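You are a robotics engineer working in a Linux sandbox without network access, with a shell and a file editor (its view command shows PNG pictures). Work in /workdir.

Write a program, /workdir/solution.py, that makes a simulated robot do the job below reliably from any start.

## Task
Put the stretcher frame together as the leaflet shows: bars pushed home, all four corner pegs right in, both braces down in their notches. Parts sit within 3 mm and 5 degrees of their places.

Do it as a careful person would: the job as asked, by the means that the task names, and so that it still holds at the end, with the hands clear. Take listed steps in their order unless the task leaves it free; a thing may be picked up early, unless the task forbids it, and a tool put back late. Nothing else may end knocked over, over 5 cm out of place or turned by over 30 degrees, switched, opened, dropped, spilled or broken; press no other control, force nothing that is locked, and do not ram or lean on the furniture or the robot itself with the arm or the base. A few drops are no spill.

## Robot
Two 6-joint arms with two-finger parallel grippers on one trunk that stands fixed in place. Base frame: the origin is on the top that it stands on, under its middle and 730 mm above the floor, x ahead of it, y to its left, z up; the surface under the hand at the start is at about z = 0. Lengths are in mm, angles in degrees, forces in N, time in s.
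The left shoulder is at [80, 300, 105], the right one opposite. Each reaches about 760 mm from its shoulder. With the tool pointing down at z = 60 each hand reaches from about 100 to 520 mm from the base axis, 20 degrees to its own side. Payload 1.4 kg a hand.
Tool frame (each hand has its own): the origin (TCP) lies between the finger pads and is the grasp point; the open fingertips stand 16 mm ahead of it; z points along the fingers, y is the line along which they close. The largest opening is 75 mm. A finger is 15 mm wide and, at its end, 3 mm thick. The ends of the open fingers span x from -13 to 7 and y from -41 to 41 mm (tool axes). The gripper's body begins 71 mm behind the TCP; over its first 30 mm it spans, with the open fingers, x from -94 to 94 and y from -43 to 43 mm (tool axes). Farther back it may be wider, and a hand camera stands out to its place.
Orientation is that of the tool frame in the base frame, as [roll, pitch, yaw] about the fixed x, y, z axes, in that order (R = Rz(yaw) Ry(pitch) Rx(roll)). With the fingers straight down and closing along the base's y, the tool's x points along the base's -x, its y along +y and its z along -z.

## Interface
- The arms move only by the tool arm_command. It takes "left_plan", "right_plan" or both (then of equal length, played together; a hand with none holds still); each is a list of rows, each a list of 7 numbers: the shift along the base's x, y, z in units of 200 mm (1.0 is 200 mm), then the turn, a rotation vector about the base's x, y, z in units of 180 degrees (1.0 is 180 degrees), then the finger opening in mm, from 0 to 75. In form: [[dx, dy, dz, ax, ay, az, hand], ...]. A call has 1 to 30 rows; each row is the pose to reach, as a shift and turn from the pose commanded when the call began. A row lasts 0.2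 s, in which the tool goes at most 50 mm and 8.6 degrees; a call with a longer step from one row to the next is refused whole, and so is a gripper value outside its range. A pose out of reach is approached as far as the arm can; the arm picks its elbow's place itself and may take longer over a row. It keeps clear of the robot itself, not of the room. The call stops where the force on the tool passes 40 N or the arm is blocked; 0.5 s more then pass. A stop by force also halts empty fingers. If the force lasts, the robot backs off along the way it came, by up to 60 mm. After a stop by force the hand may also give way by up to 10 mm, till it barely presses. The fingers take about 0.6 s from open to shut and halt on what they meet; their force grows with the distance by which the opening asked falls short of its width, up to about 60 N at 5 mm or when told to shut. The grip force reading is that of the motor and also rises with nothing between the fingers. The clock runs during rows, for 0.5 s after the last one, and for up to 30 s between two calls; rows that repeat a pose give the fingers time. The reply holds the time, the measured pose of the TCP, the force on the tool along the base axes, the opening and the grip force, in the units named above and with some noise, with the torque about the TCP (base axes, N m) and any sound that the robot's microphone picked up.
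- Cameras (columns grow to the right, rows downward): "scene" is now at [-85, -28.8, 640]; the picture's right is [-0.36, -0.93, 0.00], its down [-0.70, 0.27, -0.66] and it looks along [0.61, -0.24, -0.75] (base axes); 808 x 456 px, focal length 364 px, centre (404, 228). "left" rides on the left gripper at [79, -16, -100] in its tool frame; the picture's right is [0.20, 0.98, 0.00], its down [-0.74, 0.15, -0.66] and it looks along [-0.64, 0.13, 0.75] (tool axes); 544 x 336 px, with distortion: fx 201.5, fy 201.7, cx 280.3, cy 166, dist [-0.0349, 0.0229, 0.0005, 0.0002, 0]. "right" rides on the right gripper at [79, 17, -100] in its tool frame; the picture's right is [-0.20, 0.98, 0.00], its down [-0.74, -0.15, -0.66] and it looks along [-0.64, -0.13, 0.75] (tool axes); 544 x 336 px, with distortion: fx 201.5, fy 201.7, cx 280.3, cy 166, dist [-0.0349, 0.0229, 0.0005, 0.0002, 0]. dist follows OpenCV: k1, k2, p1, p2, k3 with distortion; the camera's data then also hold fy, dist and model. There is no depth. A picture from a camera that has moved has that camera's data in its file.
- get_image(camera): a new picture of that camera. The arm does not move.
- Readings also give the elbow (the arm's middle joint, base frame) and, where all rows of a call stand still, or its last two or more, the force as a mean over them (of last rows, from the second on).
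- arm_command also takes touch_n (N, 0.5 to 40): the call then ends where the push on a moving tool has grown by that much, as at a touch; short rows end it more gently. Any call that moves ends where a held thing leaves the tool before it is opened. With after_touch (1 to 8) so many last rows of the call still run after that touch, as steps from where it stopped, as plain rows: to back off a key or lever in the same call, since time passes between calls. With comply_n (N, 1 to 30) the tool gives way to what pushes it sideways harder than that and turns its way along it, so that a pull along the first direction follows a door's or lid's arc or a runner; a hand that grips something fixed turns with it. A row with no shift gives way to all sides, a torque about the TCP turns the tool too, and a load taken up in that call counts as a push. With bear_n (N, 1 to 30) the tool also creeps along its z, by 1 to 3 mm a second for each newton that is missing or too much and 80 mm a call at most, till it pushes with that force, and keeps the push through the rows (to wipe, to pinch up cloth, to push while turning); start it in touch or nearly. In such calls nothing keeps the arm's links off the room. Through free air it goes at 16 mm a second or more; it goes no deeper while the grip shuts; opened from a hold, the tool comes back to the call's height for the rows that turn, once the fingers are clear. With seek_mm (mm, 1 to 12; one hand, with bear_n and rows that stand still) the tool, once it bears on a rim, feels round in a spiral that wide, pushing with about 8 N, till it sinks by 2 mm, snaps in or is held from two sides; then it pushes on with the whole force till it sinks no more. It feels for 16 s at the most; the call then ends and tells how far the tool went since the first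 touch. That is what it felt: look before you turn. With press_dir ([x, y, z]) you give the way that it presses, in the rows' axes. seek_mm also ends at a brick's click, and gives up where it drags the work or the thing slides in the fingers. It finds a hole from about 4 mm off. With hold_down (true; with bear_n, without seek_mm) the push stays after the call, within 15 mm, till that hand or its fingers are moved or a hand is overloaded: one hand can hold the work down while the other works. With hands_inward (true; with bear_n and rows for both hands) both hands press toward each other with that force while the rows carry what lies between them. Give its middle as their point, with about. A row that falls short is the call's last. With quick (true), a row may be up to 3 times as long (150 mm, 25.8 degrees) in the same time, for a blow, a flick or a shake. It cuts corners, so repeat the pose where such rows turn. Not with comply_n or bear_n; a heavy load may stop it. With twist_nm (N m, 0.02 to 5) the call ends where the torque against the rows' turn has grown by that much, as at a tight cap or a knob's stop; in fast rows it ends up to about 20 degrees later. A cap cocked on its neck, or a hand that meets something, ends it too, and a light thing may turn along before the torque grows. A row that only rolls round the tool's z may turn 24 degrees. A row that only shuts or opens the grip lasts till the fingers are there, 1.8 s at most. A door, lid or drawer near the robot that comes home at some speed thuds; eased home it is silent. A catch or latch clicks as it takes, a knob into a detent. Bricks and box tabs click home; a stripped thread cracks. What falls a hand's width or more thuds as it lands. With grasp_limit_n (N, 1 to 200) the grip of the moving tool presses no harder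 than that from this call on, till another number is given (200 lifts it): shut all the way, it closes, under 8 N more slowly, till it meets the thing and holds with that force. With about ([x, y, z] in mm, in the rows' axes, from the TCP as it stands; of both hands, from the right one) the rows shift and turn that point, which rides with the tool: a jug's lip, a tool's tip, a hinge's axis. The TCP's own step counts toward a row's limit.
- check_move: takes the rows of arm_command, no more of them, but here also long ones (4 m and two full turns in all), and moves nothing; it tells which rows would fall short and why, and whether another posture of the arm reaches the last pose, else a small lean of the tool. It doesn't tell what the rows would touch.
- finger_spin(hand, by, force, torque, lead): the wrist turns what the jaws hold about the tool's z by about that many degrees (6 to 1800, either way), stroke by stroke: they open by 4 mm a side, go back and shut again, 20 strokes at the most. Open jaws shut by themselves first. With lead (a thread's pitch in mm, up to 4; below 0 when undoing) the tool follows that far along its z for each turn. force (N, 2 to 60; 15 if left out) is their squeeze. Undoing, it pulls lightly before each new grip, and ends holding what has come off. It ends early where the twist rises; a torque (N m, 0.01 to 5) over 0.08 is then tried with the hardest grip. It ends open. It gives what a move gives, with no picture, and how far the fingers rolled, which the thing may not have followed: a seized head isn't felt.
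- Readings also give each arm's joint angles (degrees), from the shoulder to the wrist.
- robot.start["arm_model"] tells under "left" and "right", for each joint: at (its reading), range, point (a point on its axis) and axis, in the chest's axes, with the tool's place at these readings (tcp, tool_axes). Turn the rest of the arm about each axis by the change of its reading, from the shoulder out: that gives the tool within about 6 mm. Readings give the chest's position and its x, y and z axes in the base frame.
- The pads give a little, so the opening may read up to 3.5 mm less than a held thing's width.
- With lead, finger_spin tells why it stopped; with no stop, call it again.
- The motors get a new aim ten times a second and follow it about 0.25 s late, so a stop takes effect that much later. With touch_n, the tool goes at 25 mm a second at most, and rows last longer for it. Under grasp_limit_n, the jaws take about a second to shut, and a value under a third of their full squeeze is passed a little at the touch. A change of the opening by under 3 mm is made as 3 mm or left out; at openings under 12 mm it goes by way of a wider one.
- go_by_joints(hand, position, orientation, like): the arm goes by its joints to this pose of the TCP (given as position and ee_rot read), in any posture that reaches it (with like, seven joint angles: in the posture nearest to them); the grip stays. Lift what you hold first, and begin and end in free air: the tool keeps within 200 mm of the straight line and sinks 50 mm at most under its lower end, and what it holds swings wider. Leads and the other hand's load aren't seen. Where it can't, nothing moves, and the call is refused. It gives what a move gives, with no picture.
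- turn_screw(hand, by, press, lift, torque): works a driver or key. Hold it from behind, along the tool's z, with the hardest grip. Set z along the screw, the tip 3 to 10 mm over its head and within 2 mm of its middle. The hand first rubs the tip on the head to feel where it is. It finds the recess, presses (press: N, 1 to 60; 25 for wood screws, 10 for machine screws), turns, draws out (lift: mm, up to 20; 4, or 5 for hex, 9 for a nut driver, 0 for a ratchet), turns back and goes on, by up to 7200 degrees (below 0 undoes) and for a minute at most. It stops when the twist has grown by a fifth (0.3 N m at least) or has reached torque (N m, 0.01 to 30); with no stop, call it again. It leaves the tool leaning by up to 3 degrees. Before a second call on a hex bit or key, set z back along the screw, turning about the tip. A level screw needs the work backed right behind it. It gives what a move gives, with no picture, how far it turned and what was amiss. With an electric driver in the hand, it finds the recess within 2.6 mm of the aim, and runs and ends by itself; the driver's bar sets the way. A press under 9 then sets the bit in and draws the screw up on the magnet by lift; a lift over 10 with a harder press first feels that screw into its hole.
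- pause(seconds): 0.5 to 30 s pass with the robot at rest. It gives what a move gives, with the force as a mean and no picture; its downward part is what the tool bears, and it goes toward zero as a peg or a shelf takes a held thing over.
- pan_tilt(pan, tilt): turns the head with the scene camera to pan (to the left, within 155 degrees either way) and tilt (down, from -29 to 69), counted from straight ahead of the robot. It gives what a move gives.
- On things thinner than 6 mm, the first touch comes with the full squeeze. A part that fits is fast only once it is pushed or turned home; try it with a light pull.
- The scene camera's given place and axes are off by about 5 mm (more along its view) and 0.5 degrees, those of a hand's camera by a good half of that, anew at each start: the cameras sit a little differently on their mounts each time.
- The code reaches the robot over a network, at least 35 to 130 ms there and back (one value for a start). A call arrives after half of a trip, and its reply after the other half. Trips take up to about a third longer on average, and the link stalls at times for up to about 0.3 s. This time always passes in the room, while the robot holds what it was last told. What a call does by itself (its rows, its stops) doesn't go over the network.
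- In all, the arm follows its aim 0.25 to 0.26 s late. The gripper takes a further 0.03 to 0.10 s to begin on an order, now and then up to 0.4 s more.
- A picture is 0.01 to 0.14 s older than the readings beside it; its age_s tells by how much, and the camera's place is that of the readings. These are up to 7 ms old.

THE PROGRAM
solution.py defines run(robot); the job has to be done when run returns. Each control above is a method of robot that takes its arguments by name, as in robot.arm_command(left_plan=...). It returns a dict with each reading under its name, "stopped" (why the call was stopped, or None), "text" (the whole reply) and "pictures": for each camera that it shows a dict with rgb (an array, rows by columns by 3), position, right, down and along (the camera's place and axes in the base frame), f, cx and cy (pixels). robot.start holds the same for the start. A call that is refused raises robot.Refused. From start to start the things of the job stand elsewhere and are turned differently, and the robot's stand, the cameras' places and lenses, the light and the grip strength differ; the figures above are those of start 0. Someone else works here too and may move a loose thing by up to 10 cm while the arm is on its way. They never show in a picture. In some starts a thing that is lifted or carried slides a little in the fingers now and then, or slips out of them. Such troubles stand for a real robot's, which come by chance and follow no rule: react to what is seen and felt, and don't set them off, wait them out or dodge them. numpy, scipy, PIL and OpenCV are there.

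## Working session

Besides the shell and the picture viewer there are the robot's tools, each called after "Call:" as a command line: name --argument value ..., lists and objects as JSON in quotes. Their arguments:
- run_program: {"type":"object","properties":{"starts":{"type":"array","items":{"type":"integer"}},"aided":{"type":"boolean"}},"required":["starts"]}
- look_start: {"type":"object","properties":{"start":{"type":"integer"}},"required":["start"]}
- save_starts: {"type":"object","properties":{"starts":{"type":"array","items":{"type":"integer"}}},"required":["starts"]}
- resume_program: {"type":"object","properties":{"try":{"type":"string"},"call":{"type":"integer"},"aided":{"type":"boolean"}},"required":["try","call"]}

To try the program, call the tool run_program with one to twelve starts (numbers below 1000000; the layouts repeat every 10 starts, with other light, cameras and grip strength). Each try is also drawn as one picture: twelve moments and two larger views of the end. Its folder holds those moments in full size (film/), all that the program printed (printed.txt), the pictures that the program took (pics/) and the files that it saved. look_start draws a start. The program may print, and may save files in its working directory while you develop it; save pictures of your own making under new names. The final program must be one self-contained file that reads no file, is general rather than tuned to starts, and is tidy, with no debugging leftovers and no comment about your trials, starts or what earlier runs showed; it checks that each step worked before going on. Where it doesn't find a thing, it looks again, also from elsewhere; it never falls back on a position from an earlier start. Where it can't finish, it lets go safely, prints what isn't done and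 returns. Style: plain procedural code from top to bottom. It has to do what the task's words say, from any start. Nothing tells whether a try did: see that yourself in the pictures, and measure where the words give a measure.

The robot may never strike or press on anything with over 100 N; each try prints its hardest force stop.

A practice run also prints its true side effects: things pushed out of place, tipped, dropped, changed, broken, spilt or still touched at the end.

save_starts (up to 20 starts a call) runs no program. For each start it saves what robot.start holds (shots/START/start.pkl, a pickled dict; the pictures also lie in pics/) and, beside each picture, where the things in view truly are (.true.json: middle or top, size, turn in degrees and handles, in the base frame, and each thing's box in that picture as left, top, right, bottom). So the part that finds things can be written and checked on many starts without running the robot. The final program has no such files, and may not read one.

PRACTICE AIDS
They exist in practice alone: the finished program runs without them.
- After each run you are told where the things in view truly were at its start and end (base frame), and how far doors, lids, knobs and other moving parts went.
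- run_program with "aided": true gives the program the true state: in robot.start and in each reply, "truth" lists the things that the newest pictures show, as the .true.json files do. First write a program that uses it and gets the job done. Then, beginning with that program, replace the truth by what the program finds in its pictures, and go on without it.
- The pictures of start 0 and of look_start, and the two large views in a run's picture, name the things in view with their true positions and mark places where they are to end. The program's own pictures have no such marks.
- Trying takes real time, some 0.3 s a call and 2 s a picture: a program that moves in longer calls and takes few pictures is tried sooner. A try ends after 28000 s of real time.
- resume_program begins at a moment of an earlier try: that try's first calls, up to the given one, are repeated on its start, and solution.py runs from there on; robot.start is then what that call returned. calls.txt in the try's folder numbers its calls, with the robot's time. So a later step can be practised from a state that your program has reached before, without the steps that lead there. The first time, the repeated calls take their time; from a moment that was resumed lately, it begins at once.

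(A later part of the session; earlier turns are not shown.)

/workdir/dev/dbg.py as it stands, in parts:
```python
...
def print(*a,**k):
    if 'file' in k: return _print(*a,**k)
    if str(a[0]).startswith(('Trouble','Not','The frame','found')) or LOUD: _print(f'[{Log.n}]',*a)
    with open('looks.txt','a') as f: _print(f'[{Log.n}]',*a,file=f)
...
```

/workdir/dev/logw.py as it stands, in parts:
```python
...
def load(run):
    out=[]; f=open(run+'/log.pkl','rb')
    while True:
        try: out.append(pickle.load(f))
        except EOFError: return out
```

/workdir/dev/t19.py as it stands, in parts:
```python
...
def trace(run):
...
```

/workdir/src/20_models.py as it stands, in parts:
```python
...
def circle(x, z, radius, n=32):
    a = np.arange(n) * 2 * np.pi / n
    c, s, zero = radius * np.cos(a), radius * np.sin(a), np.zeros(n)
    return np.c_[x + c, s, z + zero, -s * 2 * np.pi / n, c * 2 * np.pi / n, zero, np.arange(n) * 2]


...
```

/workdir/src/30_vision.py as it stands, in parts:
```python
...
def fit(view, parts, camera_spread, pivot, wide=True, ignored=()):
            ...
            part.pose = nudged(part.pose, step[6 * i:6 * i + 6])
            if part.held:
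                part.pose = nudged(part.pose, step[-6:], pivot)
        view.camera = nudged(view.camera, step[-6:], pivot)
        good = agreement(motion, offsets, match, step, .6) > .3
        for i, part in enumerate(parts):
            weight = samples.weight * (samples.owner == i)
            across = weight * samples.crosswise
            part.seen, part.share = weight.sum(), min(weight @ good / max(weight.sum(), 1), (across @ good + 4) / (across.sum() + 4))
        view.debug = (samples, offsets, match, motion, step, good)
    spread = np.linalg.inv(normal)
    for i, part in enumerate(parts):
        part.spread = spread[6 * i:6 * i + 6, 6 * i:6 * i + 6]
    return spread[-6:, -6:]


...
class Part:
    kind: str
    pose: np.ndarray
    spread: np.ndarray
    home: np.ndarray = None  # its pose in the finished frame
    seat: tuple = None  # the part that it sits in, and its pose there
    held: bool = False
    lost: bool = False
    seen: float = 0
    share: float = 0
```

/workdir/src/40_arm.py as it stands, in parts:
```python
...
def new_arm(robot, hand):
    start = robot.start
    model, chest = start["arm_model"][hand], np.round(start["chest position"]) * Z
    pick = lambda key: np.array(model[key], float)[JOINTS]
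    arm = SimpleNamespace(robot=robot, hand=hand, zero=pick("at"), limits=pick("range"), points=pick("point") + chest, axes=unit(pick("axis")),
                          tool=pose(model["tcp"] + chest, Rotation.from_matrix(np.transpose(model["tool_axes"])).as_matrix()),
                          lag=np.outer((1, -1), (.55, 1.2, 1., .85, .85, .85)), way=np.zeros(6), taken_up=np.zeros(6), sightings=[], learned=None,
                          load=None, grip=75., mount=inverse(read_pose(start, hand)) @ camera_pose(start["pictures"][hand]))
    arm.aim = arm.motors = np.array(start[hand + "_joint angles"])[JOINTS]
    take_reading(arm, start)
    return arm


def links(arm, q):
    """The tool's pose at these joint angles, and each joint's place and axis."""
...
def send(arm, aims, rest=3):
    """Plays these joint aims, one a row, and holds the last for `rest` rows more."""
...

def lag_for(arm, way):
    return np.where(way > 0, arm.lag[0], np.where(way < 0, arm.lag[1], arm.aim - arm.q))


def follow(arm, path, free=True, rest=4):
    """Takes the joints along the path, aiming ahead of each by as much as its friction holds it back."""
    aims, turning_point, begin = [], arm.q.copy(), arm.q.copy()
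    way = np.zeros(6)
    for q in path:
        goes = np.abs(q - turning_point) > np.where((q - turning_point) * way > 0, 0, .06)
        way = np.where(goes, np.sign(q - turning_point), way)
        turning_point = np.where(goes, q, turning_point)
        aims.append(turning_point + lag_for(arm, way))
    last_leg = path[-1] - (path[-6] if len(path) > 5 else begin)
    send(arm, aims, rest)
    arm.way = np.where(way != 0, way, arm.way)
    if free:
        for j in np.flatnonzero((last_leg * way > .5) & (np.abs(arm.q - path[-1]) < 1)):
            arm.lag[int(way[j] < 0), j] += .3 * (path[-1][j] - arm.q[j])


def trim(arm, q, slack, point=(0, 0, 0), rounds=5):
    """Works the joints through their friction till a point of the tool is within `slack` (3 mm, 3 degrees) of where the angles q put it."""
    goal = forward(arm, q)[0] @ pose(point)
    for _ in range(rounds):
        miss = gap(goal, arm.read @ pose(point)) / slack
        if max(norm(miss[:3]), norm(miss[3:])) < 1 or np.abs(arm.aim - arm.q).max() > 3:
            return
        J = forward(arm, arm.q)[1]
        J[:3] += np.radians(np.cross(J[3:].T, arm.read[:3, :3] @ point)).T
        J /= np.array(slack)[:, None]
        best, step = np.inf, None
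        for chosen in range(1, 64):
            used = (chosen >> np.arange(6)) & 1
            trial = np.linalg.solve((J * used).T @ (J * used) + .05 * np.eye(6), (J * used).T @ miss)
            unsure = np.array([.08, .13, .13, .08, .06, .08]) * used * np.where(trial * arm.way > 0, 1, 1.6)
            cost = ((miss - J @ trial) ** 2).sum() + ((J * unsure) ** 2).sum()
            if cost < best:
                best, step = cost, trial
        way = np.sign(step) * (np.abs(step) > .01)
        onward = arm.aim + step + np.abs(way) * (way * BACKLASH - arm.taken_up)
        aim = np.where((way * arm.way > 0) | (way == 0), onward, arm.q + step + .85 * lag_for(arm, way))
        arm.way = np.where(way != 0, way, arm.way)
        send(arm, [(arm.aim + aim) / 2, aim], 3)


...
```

View /workdir/tmp/m.png

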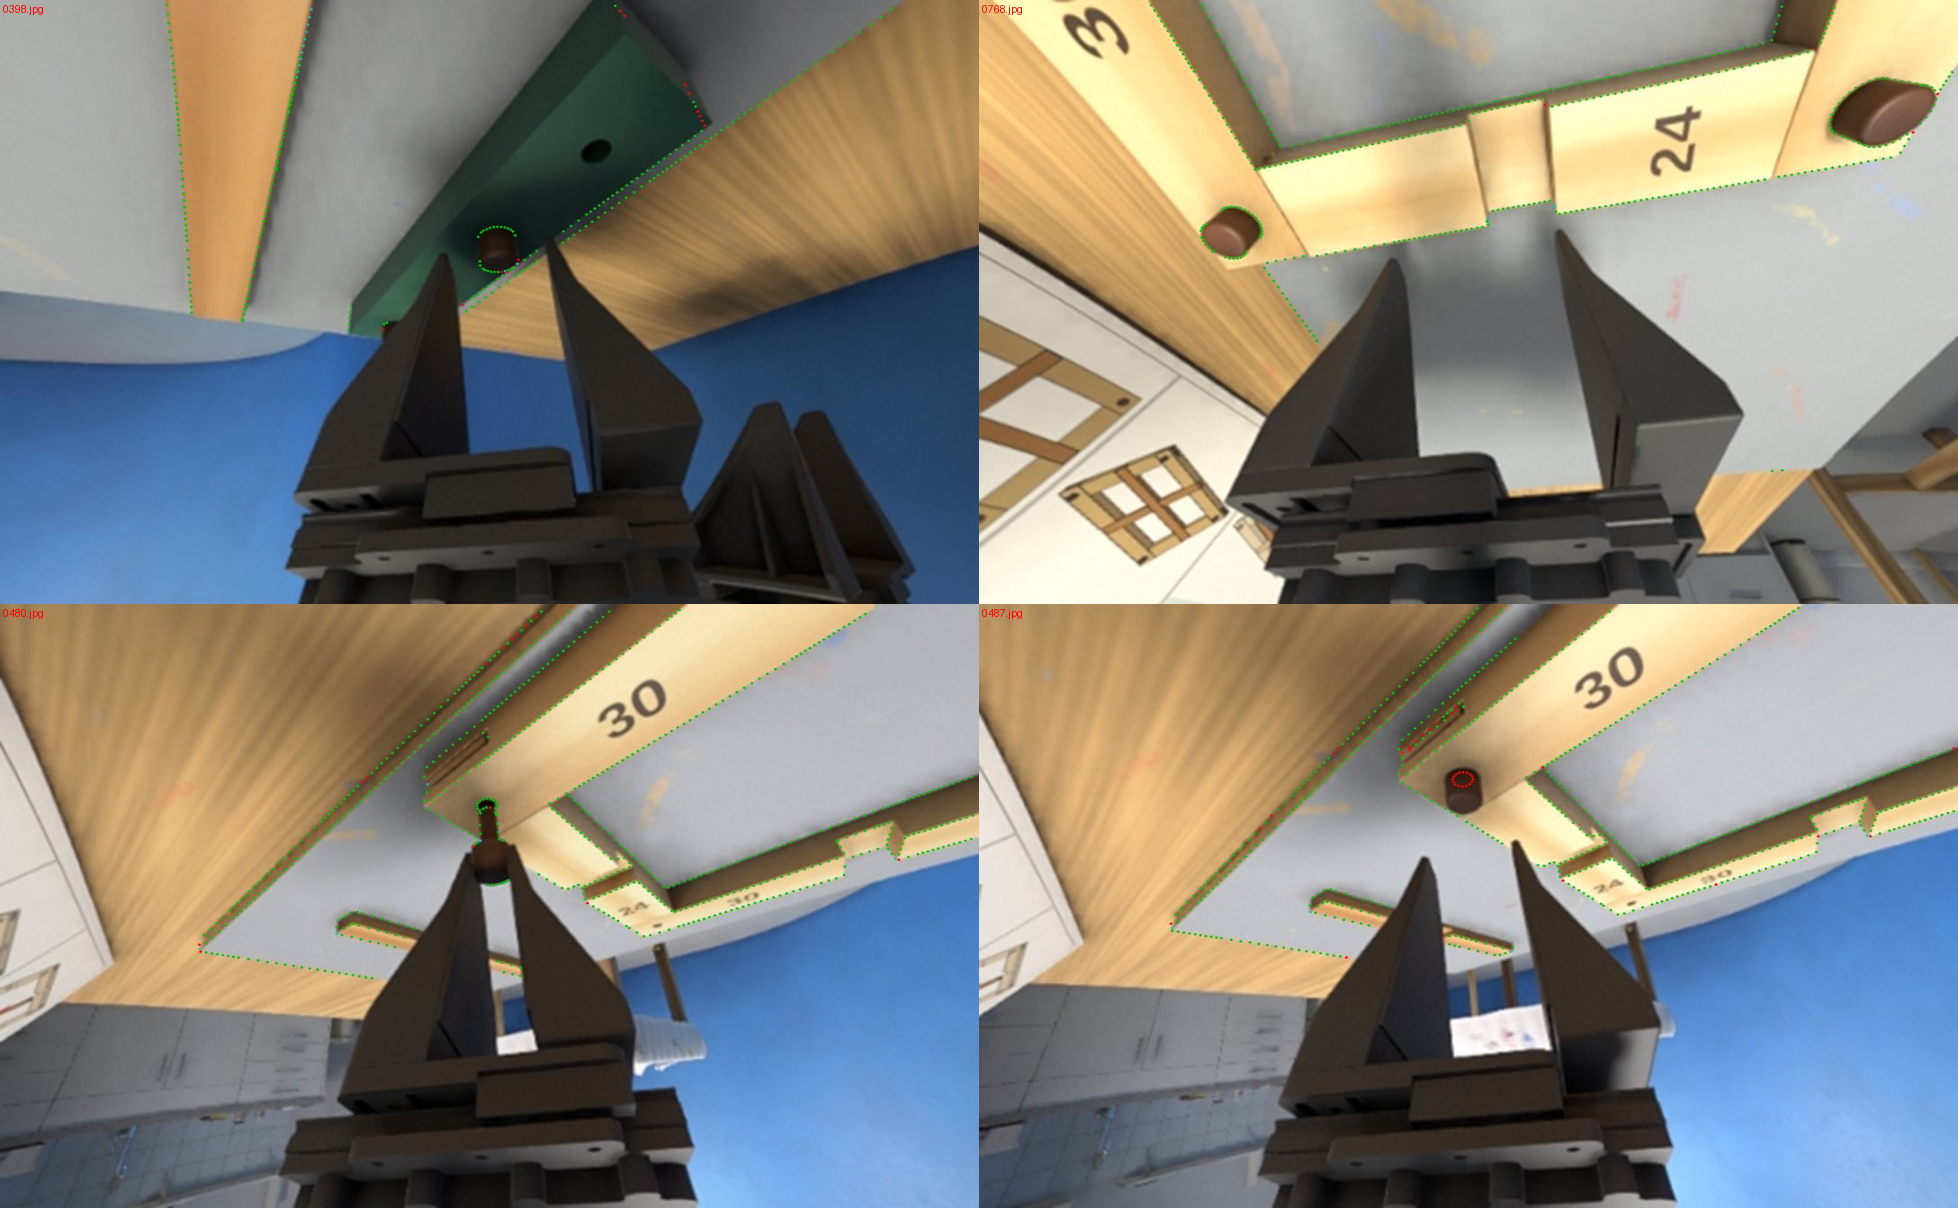

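```bash
cd /workdir && cat > dev/t26.py <<'EOF'
exec(open('/workdir/dev/t19.py').read().split("if __name__")[0])
run,a,b=sys.argv[1],int(sys.argv[2]),int(sys.argv[3])
arm,out=trace(run); L=load(run)
print(arm.limits.T)
for o in out:
    if a<=o['n']<=b: print(o['n'],len(o['aims'])-1,'aim',o['aims'][-1],'lag',o['aims'][-1]-o['m'],'F',o['f'],'z %.1f'%o['z'],L[o['n']][2]['text'][:0], [l for l in L[o['n']][2]['text'].split('\n') if not any(l.startswith(k) for k in ('left_','right_','time','chest','head'))])
EOF
python3 dev/t26.py runs/024_start55 445 486 | cut -c1-330; echo; python3 dev/t26.py runs/024_start43 262 294 | cut -c1-250; awk -F'[][]' '$2>=255 && $2<=300' runs/024_start43/looks.txt | cut -c1-200
```

```text
[[-148.  -88.    2.  -88.    2. -118.]
 [ 173.  118.  175.   88.  178.  118.]]
445 26 aim [-30.91 -17.71 126.2   44.32  85.48  -3.23] lag [-0.27  0.25 -0.65 -0.95 -0.6  -0.49] F [-1.5  3.7 -2.4] z 98.2  ["right joints allow a turn about the tool's z of: [130.0, -120.0]"]
447 9 aim [-31.14 -16.33 132.15  39.4   87.2   -3.23] lag [ 0.17  0.25  0.87 -1.05  0.8  -0.22] F [0.2 0.3 2.5] z 74.0  ["right joints allow a turn about the tool's z of: [130.0, -120.0]"]
449 5 aim [-31.14 -18.77 132.15  39.4   87.2   -1.46] lag [ 0.17 -0.84  0.9  -0.92  0.81  0.98] F [ 3.8 -2.   2.7] z 79.7  ["right joints allow a turn about the tool's z of: [130.0, -120.0]"]
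450 5 aim [-31.14 -15.68 132.15  39.4   87.2   -1.06] lag [ 0.19  0.81  0.49 -0.64  0.76  0.8 ] F [ 0.1 -0.4  2.8] z 72.1  ["right joints allow a turn about the tool's z of: [130.0, -120.0]"]
451 5 aim [-31.14 -19.09 132.15  39.4   87.2   -1.06] lag [ 0.11 -0.18  0.51 -0.58  0.8   0.69] F [ 3.2 -2.5  0.9] z 82.1  ["right joints allow a turn about the tool's z of: [130.0, -120.0]"]
452 5 aim [-31.14 -16.12 132.15  39.4   87.2   -1.06] lag [ 0.2   0.89  0.37 -0.54  0.73  0.71] F [0.1 0.6 1. ] z 73.7  ["right joints allow a turn about the tool's z of: [130.0, -120.0]"]
453 5 aim [-31.14 -19.23 132.15  39.4   87.2   -1.06] lag [-0.05 -0.66  0.47 -0.57  0.47  0.46] F [ 1.8 -2.5  0.6] z 80.3  ["right joints allow a turn about the tool's z of: [130.0, -120.0]"]
455 6 aim [-30.57 -15.97 130.28  41.    85.49  -3.39] lag [ 0.45  0.32 -0.99  0.7  -0.45 -0.64] F [-3.6  1.7 -4. ] z 72.8  ["right joints allow a turn about the tool's z of: [130.0, -120.0]"]
456 5 aim [-30.57 -18.72 130.28  41.    85.49  -3.47] lag [ 0.48 -0.78 -0.93  0.69 -0.37 -0.38] F [-0.1 -0.8 -4.3] z 79.7  ["right joints allow a turn about the tool's z of: [130.0, -120.0]"]
457 5 aim [-30.57 -15.9  130.28  41.12  85.49  -3.47] lag [ 0.52  0.54 -0.88  0.75 -0.38 -0.39] F [-2.7  1.3 -2.9] z 74.0  ["right joints allow a turn about the tool's z of: [130.0, -120.0]"]
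458 5 aim [-30.57 -18.68 130.28  41.22  85.49  -3.47] lag [ 0.46 -0.94 -0.82  0.78 -0.29 -0.38] F [ 1.  -0.6 -2.8] z 79.4  ["right joints allow a turn about the tool's z of: [130.0, -120.0]"]
459 5 aim [-30.57 -15.78 130.28  41.32  85.49  -3.78] lag [ 0.39  0.52 -0.86  0.55 -0.45 -0.35] F [-2.9  2.2 -2. ] z 73.1  ["right joints allow a turn about the tool's z of: [130.0, -120.0]"]
460 5 aim [-30.57 -18.67 130.28  39.48  85.49  -4.01] lag [ 0.42 -0.92 -0.79 -1.02 -0.25 -0.42] F [ 1.2 -0.9 -2.5] z 79.4  ["right joints allow a turn about the tool's z of: [130.0, -120.0]"]
462 5 aim [-30.58 -15.95 132.51  38.9   87.09  -1.93] lag [ 0.42  0.4   0.82 -0.92  0.84  0.99] F [-0.9 -0.1  3.3] z 71.6  ["right joints allow a turn about the tool's z of: [130.0, -120.0]"]
463 5 aim [-30.58 -19.07 132.51  40.76  87.09  -3.83] lag [ 0.54 -0.71  0.81  0.6   0.94 -0.32] F [ 3.  -2.2  1.4] z 79.3  ["right joints allow a turn about the tool's z of: [130.0, -120.0]"]
464 5 aim [-30.58 -16.36 132.51  40.76  87.09  -2.51] lag [0.46 0.52 0.71 0.6  0.82 0.81] F [-0.4 -0.6  2. ] z 72.9  ["right joints allow a turn about the tool's z of: [130.0, -120.0]"]
465 5 aim [-30.58 -19.19 132.51  38.93  87.09  -2.32] lag [ 0.27 -0.36  0.7  -0.93  0.63  0.49] F [ 2.7 -2.3  2.3] z 80.9  ["right joints allow a turn about the tool's z of: [130.0, -120.0]"]
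466 5 aim [-30.58 -16.35 132.51  38.93  87.09  -2.32] lag [ 0.23  0.91  0.51 -0.87  0.53  0.5 ] F [-0.7 -0.9  3.4] z 73.6  ["right joints allow a turn about the tool's z of: [130.0, -120.0]"]
467 5 aim [-30.58 -19.42 132.51  38.83  87.09  -2.21] lag [ 0.27 -0.29  0.58 -1.02  0.64  0.6 ] F [ 1.7 -2.3  2.9] z 81.4  ["right joints allow a turn about the tool's z of: [130.0, -120.0]"]
469 6 aim [-31.39 -15.95 130.28  40.96  85.51  -1.85] lag [-0.23  0.3  -0.98  0.72 -0.53  0.67] F [-2.9  4.2 -3.2] z 72.7  ["right joints allow a turn about the tool's z of: [130.0, -120.0]"]
470 5 aim [-31.39 -18.66 130.28  40.96  85.51  -3.97] lag [-0.19 -0.73 -0.87  0.6  -0.43 -0.65] F [ 2.   0.2 -2.5] z 79.9  ["right joints allow a turn about the tool's z of: [130.0, -120.0]"]
471 5 aim [-31.39 -15.73 130.28  40.96  85.51  -4.29] lag [-0.25  0.59 -0.92  0.63 -0.48 -0.61] F [-3.   2.5 -1. ] z 73.3  ["right joints allow a turn about the tool's z of: [130.0, -120.0]"]
472 5 aim [-31.39 -18.63 130.28  40.96  85.51  -4.29] lag [-0.18 -0.39 -0.82  0.62 -0.43 -0.61] F [ 1.1  2.  -1.8] z 81.6  ["right joints allow a turn about the tool's z of: [130.0, -120.0]"]
473 5 aim [-31.39 -15.76 130.28  41.13  85.51  -4.29] lag [-0.11  0.54 -0.82  0.8  -0.36 -0.58] F [-3.   4.1 -2.3] z 73.8  ["right joints allow a turn about the tool's z of: [130.0, -120.0]"]
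474 5 aim [-31.39 -18.6  130.28  41.3   85.51  -2.73] lag [-0.06 -0.51 -0.79  0.47 -0.29  0.72] F [ 1.3  0.7 -3.4] z 80.5  ["right joints allow a turn about the tool's z of: [130.0, -120.0]"]
476 10 aim [-31.39 -20.66 125.6   46.51  85.51  -2.73] lag [-0.14 -0.68 -1.2   0.94 -0.24  0.61] F [ 0.8  0.1 -3.3] z 106.2  ["right joints allow a turn about the tool's z of: [130.0, -120.0]"]
478 12 aim [-30.62 -15.98 131.91  39.56  87.14  -1.91] lag [ 0.24  0.75  0.83 -1.02  0.47  0.51] F [-0.6 -0.9  3.2] z 75.7  ["right joints allow a turn about the tool's z of: [130.0, -120.0]"]
481 9 aim [-30.62 -15.23 133.33  37.75  87.14  -1.91] lag [ 0.19  0.66  0.97 -1.    0.44  0.47] F [ 0.1 -0.6  2.8] z 67.3  ["right joints allow a turn about the tool's z of: [130.0, -120.0]"]
482 29 aim [-31.44 -17.83 132.16  36.35  85.49  -3.5 ] lag [-0.41 -0.67 -1.15 -1.15 -0.92 -0.69] F [ 1.4  1.  -3.8] z 68.1  ["right joints allow a turn about the tool's z of: [130.0, -120.0]"]
483 29 aim [-31.43 -17.87 132.04  36.51  85.49  -3.5 ] lag [-0.16 -0.76 -0.97 -0.96 -0.65 -0.38] F [ 1.   1.3 -1.5] z 69.6  ["right joints allow a turn about the tool's z of: [130.0, -120.0]"]
484 2 aim [-31.27 -17.11 133.01  37.47  86.14  -3.11] lag [ 0.02 -0.02 -0.05 -0.02 -0.14 -0.07] F [ 0.   0.6 -0.1] z 69.6  ["right joints allow a turn about the tool's z of: [130.0, -120.0]"]
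485 5 aim [-31.27 -17.11 133.01  37.47  86.14  -3.11] lag [ 0.04 -0.04 -0.04 -0.02 -0.13 -0.05] F [-0.5  1.5 -0.1] z 69.6  ["right joints allow a turn about the tool's z of: [130.0, -120.0]"]
486 6 aim [-31.27 -19.58 129.68  41.02  86.14  -3.11] lag [-0.12 -0.97 -1.2   1.24 -0.09 -0.14] F [ 0.5  0.  -3. ] z 84.8  ["right joints allow a turn about the tool's z of: [130.0, -120.0]"]

[[-148.  -88.    2.  -88.    2. -118.]
 [ 173.  118.  175.   88.  178.  118.]]
262 2 aim [ 0.64 34.91 78.56 63.23 98.48 91.04] lag [-0.    0.12 -0.06  0.03 -0.1   0.02] F [2.7 1.3 0.6] z 35.1  ["right joints allow a turn about the tool's z of: [20.0, -220.0]"]
263 5 aim [ 0.64 34.91 78.56 63.23 98.48 91.04] lag [-0.01  0.14 -0.11  0.07 -0.1   0.01] F [0.5 0.7 1.6] z 35.0  ["right joints allow a turn about the tool's z of: [20.0, -220.0]"]
264 10 aim [ 0.64 32.55 68.78 73.47 98.48 91.04] lag [-0.08 -1.59 -1.31  0.79 -0.19  0.  ] F [-0.1  0.9 -3.3] z 76.2  ["right joints allow a turn about the tool's z of: [20.0, -220.0]"]
266 5 aim [ 0.64 32.55 67.88 74.3  98.48 91.04] lag [-0.16 -1.48 -1.09  0.79 -0.21 -0.02] F [ 0.3  0.3 -3.1] z 82.1  ["right joints allow a turn about the tool's z of: [20.0, -220.0]"]
267 19 aim [-0.59 50.94 41.78 78.9  87.83 -2.48] lag [ 0.12  1.14 -0.13  0.37 -0.87 -0.69] F [-13.3   0.9  -4.3] z 84.1  ["right joints allow a turn about the tool's z of: [120.0, -120.0]"]
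269 9 aim [-1.13 47.79 50.79 70.96 87.79 -2.48] lag [-0.08 -1.78  0.84 -0.89 -0.6  -0.45] F [ 9.5 -0.2  0.2] z 50.4  ["right joints allow a turn about the tool's z of: [120.0, -120.0]"]
270 5 aim [-1.13 47.26 50.79 70.96 87.6  -1.09] lag [-0.11 -1.79  0.14 -0.4  -0.74  0.61] F [9.6 0.7 1.3] z 51.3  ["right joints allow a turn about the tool's z of: [120.0, -120.0]"]
271 5 aim [-1.13 46.83 50.79 70.96 87.47 -1.09] lag [-0.15 -2.07 -0.02 -0.28 -0.87  0.58] F [ 7.5 -0.4 -1.6] z 51.5  ["right joints allow a turn about the tool's z of: [120.0, -120.0]"]
272 5 aim [-1.13 46.45 50.79 70.96 87.34 -1.08] lag [-0.05 -2.25 -0.01 -0.32 -0.57  0.67] F [ 4.7 -0.1 -2.3] z 53.2  ["right joints allow a turn about the tool's z of: [120.0, -120.0]"]
273 5 aim [-1.13 46.27 50.79 70.96 89.02 -1.08] lag [-0.07 -1.4  -0.42 -0.02  0.53  0.64] F [ 3.1  0.3 -1. ] z 59.6  ["right joints allow a turn about the tool's z of: [120.0, -120.0]"]
274 5 aim [-1.13 46.27 51.92 70.08 89.02 -1.08] lag [-0.07 -1.56 -0.39  0.18  0.5   0.55] F [12.6 -0.4  1.1] z 53.4  ["right joints allow a turn about the tool's z of: [120.0, -120.0]"]
276 5 aim [-1.13 46.27 50.86 70.94 89.36 -1.08] lag [-0.04 -1.44 -1.62  1.07  0.85  0.58] F [ 1.9  0.5 -3.1] z 53.5  ["right joints allow a turn about the tool's z of: [120.0, -120.0]"]
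277 5 aim [-1.13 46.27 50.47 71.35 89.67 -1.08] lag [-0.06 -1.43 -1.47  1.06  0.46  0.56] F [-2.3  1.  -3.5] z 55.9  ["right joints allow a turn about the tool's z of: [120.0, -120.0]"]
278 5 aim [-1.13 46.27 50.47 71.48 87.89 -1.08] lag [-0.07 -1.3  -1.33  0.91 -0.92  0.55] F [-2.4  0.3 -3.7] z 57.6  ["right joints allow a turn about the tool's z of: [120.0, -120.0]"]
279 5 aim [-1.13 46.27 53.21 69.17 87.57 -1.08] lag [-0.07 -1.56  0.12 -0.57 -0.87  0.55] F [11.3 -0.6  1.7] z 50.1  ["right joints allow a turn about the tool's z of: [120.0, -120.0]"]
280 5 aim [-1.13 46.27 50.88 70.94 87.57 -1.08] lag [-0.06 -1.25 -1.41  1.08 -0.54  0.56] F [-1.  -0.2 -3.4] z 55.9  ["right joints allow a turn about the tool's z of: [120.0, -120.0]"]
282 5 aim [-1.13 46.27 50.88 71.33 89.46 -1.08] lag [-0.05 -1.34 -1.24  1.02  0.83  0.47] F [-0.8  0.8 -3.9] z 55.9  ["right joints allow a turn about the tool's z of: [120.0, -120.0]"]
283 5 aim [-1.13 46.27 50.88 71.33 89.77 -1.08] lag [-0.09 -1.3  -1.15  1.    0.56  0.53] F [ 4.6 -0.5 -1.7] z 56.6  ["right joints allow a turn about the tool's z of: [120.0, -120.0]"]
284 5 aim [-1.13 46.27 53.16 71.33 88.01 -1.08] lag [ 0.01 -1.42 -0.04  0.88 -0.55  0.54] F [12.7 -0.8  2.1] z 50.7  ["right joints allow a turn about the tool's z of: [120.0, -120.0]"]
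285 5 aim [-1.13 46.27 51.08 71.33 87.91 -2.41] lag [-0.07 -1.21 -1.49  0.82 -0.57 -0.47] F [ 1.3  0.6 -2.6] z 55.0  ["right joints allow a turn about the tool's z of: [120.0, -120.0]"]
286 5 aim [-1.13 46.27 51.08 69.06 87.91 -2.41] lag [-0.01 -1.26 -0.56 -1.12 -0.51 -0.42] F [-3.5  0.7 -3.6] z 58.7  ["right joints allow a turn about the tool's z of: [120.0, -120.0]"]
288 6 aim [-1.13 50.43 48.15 73.03 87.91 -1.  ] lag [ 0.    1.49 -0.98  0.95 -0.58  0.8 ] F [-10.5   0.7  -1.9] z 59.5  ["right joints allow a turn about the tool's z of: [120.0, -120.0]"]
289 5 aim [-1.13 51.01 48.15 73.58 87.91 -1.  ] lag [-0.07  1.25 -0.98  0.82 -0.63  0.74] F [-13.3   0.7  -2.1] z 53.1  ["right joints allow a turn about the tool's z of: [120.0, -120.0]"]
290 5 aim [-1.13 51.01 47.71 73.76 87.91 -1.  ] lag [-0.02  1.04 -0.33  0.32 -0.62  0.79] F [-13.6   0.1  -3.3] z 56.3  ["right joints allow a turn about the tool's z of: [120.0, -120.0]"]
291 5 aim [-1.13 51.16 47.71 73.77 87.91 -1.  ] lag [-0.04  1.04 -0.03  0.18 -0.62  0.77] F [-6.7 -0.2 -1. ] z 56.4  ["right joints allow a turn about the tool's z of: [120.0, -120.0]"]
292 5 aim [-1.13 51.33 47.71 73.77 87.91 -1.  ] lag [-0.03  1.11  0.09  0.16 -0.62  0.78] F [-3.7 -0.7  0.9] z 56.2  ["right joints allow a turn about the tool's z of: [120.0, -120.0]"]
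293 5 aim [-1.13 51.34 48.69 73.77 87.91 -1.  ] lag [-0.04  1.19 -0.58  0.32 -0.57  0.78] F [-8.6  0.3 -2.3] z 49.8  ["right joints allow a turn about the tool's z of: [120.0, -120.0]"]
  [260] look [ 0.4  0.  -0.1  0.1  0.1 -0.1] B:116/0.9 A:97/1.0 S0:14/1.0 S1:32/0.9
  [265] look [-0.2 -0.3 -1.1  0.  -0.  -0. ] B:208/1.0 A:114/1.0 S0:14/1.0 S1:45/0.9
  [268] look [-3.  -2.2 -0.6  0.1 -0.2 -0.2] B:403/1.0 S1:95/0.9
  [275] look [-0.5  1.7 -0.7 -0.1 -0.1  0.2] B:510/1.0 S1:73/1.0
  [281] look [ 0.4  0.4 -0.   0.1 -0.2  0.1] B:495/1.0 S1:67/0.9
  [287] look [-0.4  0.2  0.4 -0.1 -0.1 -0.1] B:481/1.0 S1:88/0.9
  [294] look [ 0.3  0.3  1.1 -0.  -0.2  0.1] B:524/1.0 S1:101/1.0
[294] Trouble: the hand doesn't get to where it should
  [298] look [-0.2  0.6  0.4 -0.2  0.  -0. ] bd:76/1.0 B:112/0.9 S1:97/1.0 sb:122/0.9
  [300] look [-0.8  1.4 -0.3  0.   0.2 -0.1] bd:77/1.0 B:166/1.0 A:61/1.0 S0:132/1.0 S1:136/0.9 sb:101/1.0
```

```bash
cd /workdir && cat > dev/t27.py <<'EOF'
exec(open('/workdir/dev/t19.py').read().split("if __name__")[0])
D={}
for run in sorted(glob.glob('/workdir/runs/024_*')):
    arm,out=trace(run)
    for o in out:
        T,P,A=links(arm,o['m']); o['T']=T; o['P']=P; o['A']=A
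    D[run[-2:]]=out
pickle.dump(D,open('/workdir/tmp/trace.pkl','wb'))
EOF
python3 dev/t27.py; cat > dev/t28.py <<'EOF'
import pickle,numpy as np,cv2
np.set_printoptions(precision=2,suppress=True,linewidth=200)
D=pickle.load(open('/workdir/tmp/trace.pkl','rb'))
def loads(o):
    P,A,T=o['P'],o['A'],o['T']
    hand=T[:3,3]-90*T[:3,2]
    masses=[((P[1]+P[2])/2,1,1.),((P[2]+P[3])/2,2,1.),(P[3],2,.4),(P[4],3,.4),(hand,5,1.)]
    return np.array([sum(m*np.cross(c-P[j],(0,0,-1))@A[j] for c,k,m in masses if k>=j) for j in range(6)])/1000
def data(out,j):
    R=[]
    for o in out:
        a=o['aims'][:,j]; d=np.diff(a); nz=np.flatnonzero(np.abs(d)>1e-3)
        if not len(nz): continue
        w=np.sign(d[nz[-1]]); k=nz[-1]
        while k>0 and d[k-1]*w>-1e-3: k-=1
        trav=(a[-1]-a[k])*w
        if (k==0 and (o['m'][j]-o['m0'][j])*w>.5 or trav>5) and len(d)-nz[-1]>3: R.append((w,loads(o)[j],a[-1]-o['m'][j],o['m'][j],abs(d[nz[-1]]),o['grip']==0,o['n']))
    return np.array(R)
if __name__=='__main__':
    im=np.full((900,1800,3),255,np.uint8)
    for r,j in enumerate((1,2,3)):
        for c,k in enumerate(('43','45','55','48')):
            R=data(D[k],j); lo,hi=R[:,1].min(),R[:,1].max(); x0,y0=c*450,r*300
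            for v in (-2,-1,0,1,2): cv2.line(im,(x0,int(y0+150-v*55)),(x0+440,int(y0+150-v*55)),(200,200,200))
            cv2.putText(im,f'{k} j{j} {lo:.2f}..{hi:.2f}',(x0+5,y0+15),0,.5,(0,0,0))
            for w,l,lag,q,sp,held,n in R: cv2.circle(im,(int(x0+10+420*(l-lo)/(hi-lo)),int(y0+150-lag*55)),2,(0,0,255) if held else (255,0,0) if sp>.5 else (0,160,0),-1)
    cv2.imwrite('/workdir/tmp/m.png',im)
    for j in range(6):
        print('joint',j)
        for k in D:
            R=data(D[k],j); w,l,lag=R[:,:3].T; F=np.c_[w,w*np.abs(l),l,np.ones(len(l))]
            ok=np.ones(len(l),bool)
            for _ in range(3):
                b=np.linalg.solve(F[ok].T@F[ok]+1e-3*np.eye(4),F[ok].T@lag[ok]); res=lag-F@b; ok=np.abs(res)<3*res[ok].std()
            F0=F[:,[0,3]]; r0=lag-F0@np.linalg.lstsq(F0[ok],lag[ok],rcond=None)[0]
            print('  ',k,len(l),b,'load %.2f..%.2f'%(l.min(),l.max()),'res %.2f const %.2f'%(res[ok].std(),r0[ok].std()))
EOF
python3 dev/t28.py
```

```text
joint 0
   40 85 [0.29 0.   0.   0.01] load 0.00..0.00 res 0.19 const 0.19
   41 102 [ 0.37  0.    0.   -0.02] load 0.00..0.00 res 0.21 const 0.21
   42 70 [0.28 0.   0.   0.02] load 0.00..0.00 res 0.19 const 0.19
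   43 95 [0.28 0.   0.   0.05] load 0.00..0.00 res 0.20 const 0.20
   44 78 [ 0.42  0.    0.   -0.11] load 0.00..0.00 res 0.25 const 0.25
   45 175 [ 0.21  0.    0.   -0.01] load 0.00..0.00 res 0.23 const 0.23
   46 81 [0.25 0.   0.   0.04] load 0.00..0.00 res 0.25 const 0.25
   47 81 [0.33 0.   0.   0.12] load 0.00..0.00 res 0.25 const 0.25
   48 102 [ 0.37  0.    0.   -0.02] load 0.00..0.00 res 0.23 const 0.23
   49 28 [0.23 0.   0.   0.06] load 0.00..0.00 res 0.22 const 0.22
   52 104 [ 0.33  0.    0.   -0.04] load 0.00..0.00 res 0.18 const 0.18
   55 97 [0.19 0.   0.   0.02] load 0.00..0.00 res 0.18 const 0.18
joint 1
   40 126 [ 0.34  1.02 -0.24  0.05] load 0.38..1.30 res 0.25 const 0.36
   41 128 [ 0.21  1.22 -0.06 -0.17] load 0.35..1.29 res 0.22 const 0.36
   42 105 [ 0.18  1.32 -0.18 -0.02] load 0.35..1.31 res 0.25 const 0.40
   43 149 [ 0.41  0.94 -0.25  0.02] load 0.34..1.30 res 0.21 const 0.33
   44 105 [ 0.28  1.11 -0.14 -0.09] load 0.39..1.30 res 0.25 const 0.38
   45 241 [ 0.22  1.14 -0.15 -0.06] load 0.36..1.34 res 0.27 const 0.39
   46 134 [ 0.35  1.11 -0.35  0.  ] load 0.34..1.28 res 0.24 const 0.39
   47 117 [ 0.06  1.35 -0.35 -0.01] load 0.38..1.32 res 0.25 const 0.43
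   48 158 [ 0.27  1.09  0.08 -0.15] load 0.35..1.35 res 0.22 const 0.40
   49 50 [ 0.59  0.76 -0.21 -0.03] load 0.61..1.27 res 0.24 const 0.27
   52 148 [ 0.38  1.03 -0.15 -0.05] load 0.36..1.30 res 0.20 const 0.34
   55 192 [ 0.28  1.02 -0.29  0.12] load 0.17..1.38 res 0.29 const 0.49
joint 2
   40 164 [ 1.14 -0.43  2.34 -1.46] load 0.52..0.65 res 0.37 const 0.37
   41 175 [ 0.6   0.76  1.07 -0.76] load 0.53..0.64 res 0.32 const 0.32
   42 153 [ 0.42  0.72 -0.26 -0.  ] load 0.52..0.64 res 0.31 const 0.31
   43 218 [-0.05  1.66 -0.6   0.22] load 0.53..0.65 res 0.34 const 0.34
   44 154 [ 1.28 -0.48  2.75 -1.68] load 0.52..0.65 res 0.39 const 0.40
   45 295 [ 0.32  0.94 -2.41  1.2 ] load 0.53..0.68 res 0.43 const 0.43
   46 171 [ 0.26  1.02  1.27 -0.69] load 0.53..0.66 res 0.39 const 0.39
   47 165 [ 1.39 -0.89 -2.56  1.32] load 0.51..0.64 res 0.43 const 0.44
   48 198 [-0.01  1.6  -2.93  1.31] load 0.53..0.67 res 0.40 const 0.42
   49 68 [ 1.79 -1.41  6.52 -3.66] load 0.51..0.60 res 0.33 const 0.37
   52 209 [ 1.25 -0.67 -3.58  1.68] load 0.53..0.64 res 0.34 const 0.35
   55 227 [-0.44  2.2   1.01 -0.83] load 0.53..0.68 res 0.39 const 0.40
joint 3
   40 161 [ 0.65  1.65 -1.85 -0.1 ] load -0.04..0.07 res 0.28 const 0.29
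   41 172 [ 0.79  3.99 -1.   -0.04] load -0.03..0.07 res 0.28 const 0.28
   42 155 [ 0.59  1.57 -0.3  -0.06] load -0.03..0.06 res 0.29 const 0.29
   43 202 [ 0.68  5.06 -2.07 -0.04] load -0.03..0.07 res 0.27 const 0.29
   44 155 [ 0.86 -0.05 -2.5  -0.03] load -0.03..0.07 res 0.28 const 0.29
   45 298 [ 0.6   4.52  0.67 -0.03] load -0.03..0.10 res 0.32 const 0.33
   46 179 [ 0.59  2.88 -1.16 -0.18] load -0.03..0.08 res 0.28 const 0.29
   47 173 [0.64 0.45 1.02 0.03] load -0.04..0.06 res 0.33 const 0.34
   48 203 [0.56 3.67 1.63 0.12] load -0.03..0.09 res 0.33 const 0.34
   49 73 [ 0.52  1.58 -4.12 -0.2 ] load -0.04..0.02 res 0.27 const 0.29
   52 197 [0.55 3.45 2.9  0.18] load -0.03..0.07 res 0.29 const 0.30
   55 219 [0.53 6.86 0.63 0.07] load -0.03..0.10 res 0.34 const 0.39
joint 4
   40 54 [0.73 0.51 1.54 0.03] load -0.03..0.05 res 0.18 const 0.18
   41 90 [ 0.53  0.65 -1.38  0.02] load -0.04..0.05 res 0.20 const 0.20
   42 85 [ 0.63 -2.07 -0.34  0.03] load -0.03..0.05 res 0.19 const 0.19
   43 72 [ 0.6   0.11 -1.06  0.01] load -0.03..0.05 res 0.15 const 0.15
   44 82 [ 0.75 -3.35  1.32 -0.06] load -0.03..0.04 res 0.21 const 0.22
   45 119 [ 0.48  1.94 -0.39 -0.04] load -0.03..0.05 res 0.16 const 0.16
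   46 102 [0.54 0.19 0.59 0.03] load -0.04..0.05 res 0.11 const 0.11
   47 63 [ 0.59  1.05 -0.06  0.02] load -0.03..0.05 res 0.16 const 0.16
   48 125 [ 0.78 -0.97 -1.08 -0.02] load -0.04..0.04 res 0.18 const 0.18
   49 53 [ 0.63 -0.21  0.28  0.03] load -0.04..0.03 res 0.16 const 0.16
   52 123 [ 0.57  0.31 -2.41  0.01] load -0.03..0.05 res 0.13 const 0.14
   55 88 [ 0.59 -1.67  1.26 -0.  ] load -0.03..0.05 res 0.16 const 0.17
joint 5
   40 113 [ 0.76 -3.07  3.93 -0.  ] load -0.01..0.01 res 0.17 const 0.18
   41 118 [ 0.83  3.6  -5.74  0.01] load -0.01..0.01 res 0.21 const 0.21
   42 102 [ 0.7   0.25 -0.5   0.04] load -0.01..0.00 res 0.17 const 0.17
   43 119 [ 0.64 -0.95 -5.96  0.03] load -0.01..0.01 res 0.16 const 0.17
   44 115 [ 0.72  2.43  1.34 -0.11] load -0.01..0.01 res 0.24 const 0.24
   45 166 [ 0.67 -0.12  0.    0.  ] load -0.00..0.00 res 0.20 const 0.20
   46 112 [ 0.84  0.99 -3.54 -0.04] load -0.00..0.01 res 0.21 const 0.21
   47 106 [ 0.69 -0.21  0.05  0.07] load -0.01..0.01 res 0.24 const 0.24
   48 143 [ 0.61  1.13 -4.86  0.02] load -0.01..0.01 res 0.19 const 0.19
   49 39 [ 0.59 -0.56  0.6   0.08] load -0.00..0.00 res 0.17 const 0.17
   52 138 [ 0.73  0.8   0.1  -0.06] load -0.01..0.01 res 0.18 const 0.18
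   55 104 [ 0.64  0.77 -0.19  0.05] load -0.00..0.00 res 0.17 const 0.17
```

View /workdir/tmp/m.png

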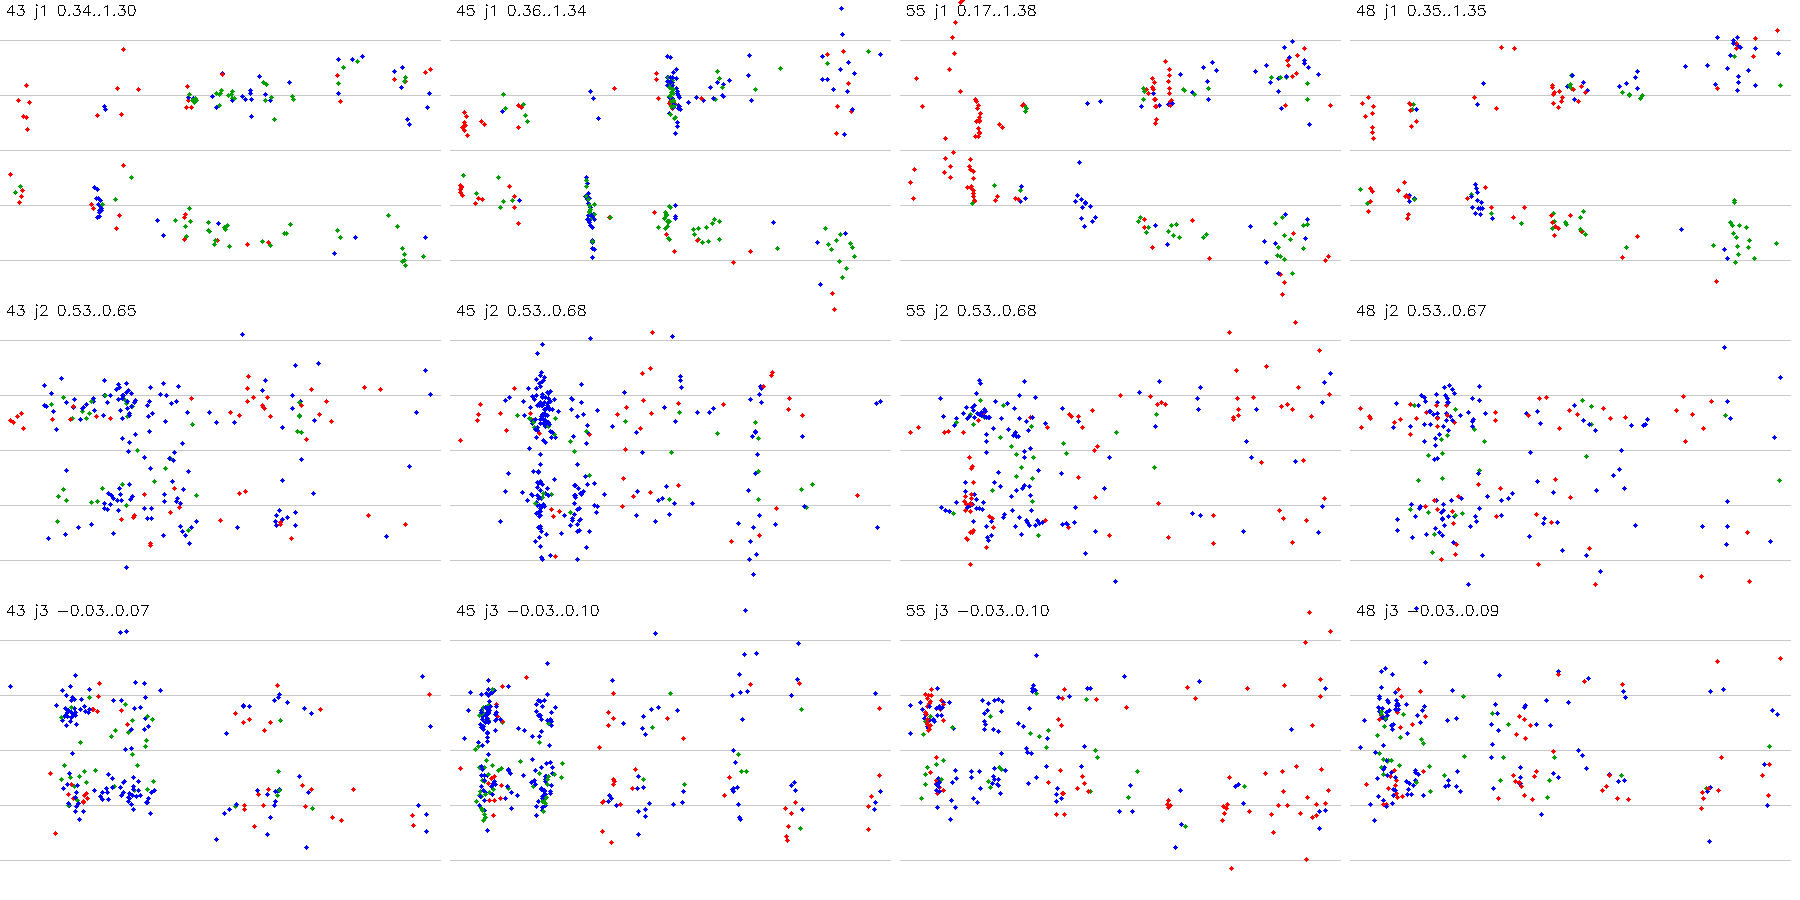

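```bash
cd /workdir && python3 - <<'EOF'
def sub(p,a,b,n=1):
    s=open(p).read(); assert s.count(a)>=1,(p,a); open(p,'w').write(s.replace(a,b))
A='src/40_arm.py'
sub(A,"(.55, 1.2, 1., .85, .85, .85)","(.45, .95, .95, .8, .75, .8)")
sub(A,'''def lag_for(arm, way):
    return np.where(way > 0, arm.lag[0], np.where(way < 0, arm.lag[1], arm.aim - arm.q))
''','''def friction(q):
    """The shoulder's friction grows with the weight that it bears."""
    return np.array([1, 1 + np.sin(np.radians(q[1])), 1, 1, 1, 1])


def lag_for(arm, way, q):
    return np.where(way == 0, arm.aim - arm.q, friction(q) * np.where(way > 0, arm.lag[0], arm.lag[1]))


def learn_lag(arm, way, miss):
    """Corrects the lag of the joints that have gone a way and ended so far short."""
    for j in np.flatnonzero((way != 0) & (np.abs(miss) < 1.5)):
        lag = arm.lag[int(way[j] < 0), j] + .25 * miss[j] / friction(arm.q)[j]
        arm.lag[int(way[j] < 0), j] = way[j] * np.clip(way[j] * lag, .25, 1.5)
''')
sub(A,"turning_point + lag_for(arm, way))","turning_point + lag_for(arm, way, q))")
sub(A,'''        for j in np.flatnonzero((last_leg * way > .5) & (np.abs(arm.q - path[-1]) < 1)):
            arm.lag[int(way[j] < 0), j] += .3 * (path[-1][j] - arm.q[j])
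''','''        learn_lag(arm, way * (last_leg * way > .5), path[-1] - arm.q)
''')
sub(A,"np.array([.08, .13, .13, .08, .06, .08]) * used","np.array([.08, .11, .13, .08, .06, .08]) * friction(arm.q) * used")
sub(A,'''        aim = np.where((way * arm.way > 0) | (way == 0), onward, arm.q + step + .85 * lag_for(arm, way))
        arm.way = np.where(way != 0, way, arm.way)
        send(arm, [(arm.aim + aim) / 2, aim], 3)
''','''        turns, wanted = way * (way * arm.way <= 0), arm.q + step
        aim = np.where(turns == 0, onward, wanted + .85 * lag_for(arm, way, arm.q))
        arm.way = np.where(way != 0, way, arm.way)
        send(arm, [(arm.aim + aim) / 2, aim], 3)
        learn_lag(arm, turns * ((arm.q - wanted) * turns > .2), wanted - arm.q)
''')
V='src/30_vision.py'
sub(V,"(across @ good + 4) / (across.sum() + 4))","(across @ good + 4) / (across.sum() + 4) + .2)")
sub(V,"    seen: float = 0\n","    false_alarms: int = 0  # how often it seemed lost and was found in its old place\n    seen: float = 0\n")
EOF
grep -n "arm.lag\|lag_for" src/*.py
```

```text
src/40_arm.py:168:def lag_for(arm, way, q):
src/40_arm.py:169:    return np.where(way == 0, arm.aim - arm.q, friction(q) * np.where(way > 0, arm.lag[0], arm.lag[1]))
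src/40_arm.py:175:        lag = arm.lag[int(way[j] < 0), j] + .25 * miss[j] / friction(arm.q)[j]
src/40_arm.py:176:        arm.lag[int(way[j] < 0), j] = way[j] * np.clip(way[j] * lag, .25, 1.5)
src/40_arm.py:187:        aims.append(turning_point + lag_for(arm, way, q))
src/40_arm.py:216:        aim = np.where(turns == 0, onward, wanted + .85 * lag_for(arm, way, arm.q))
```

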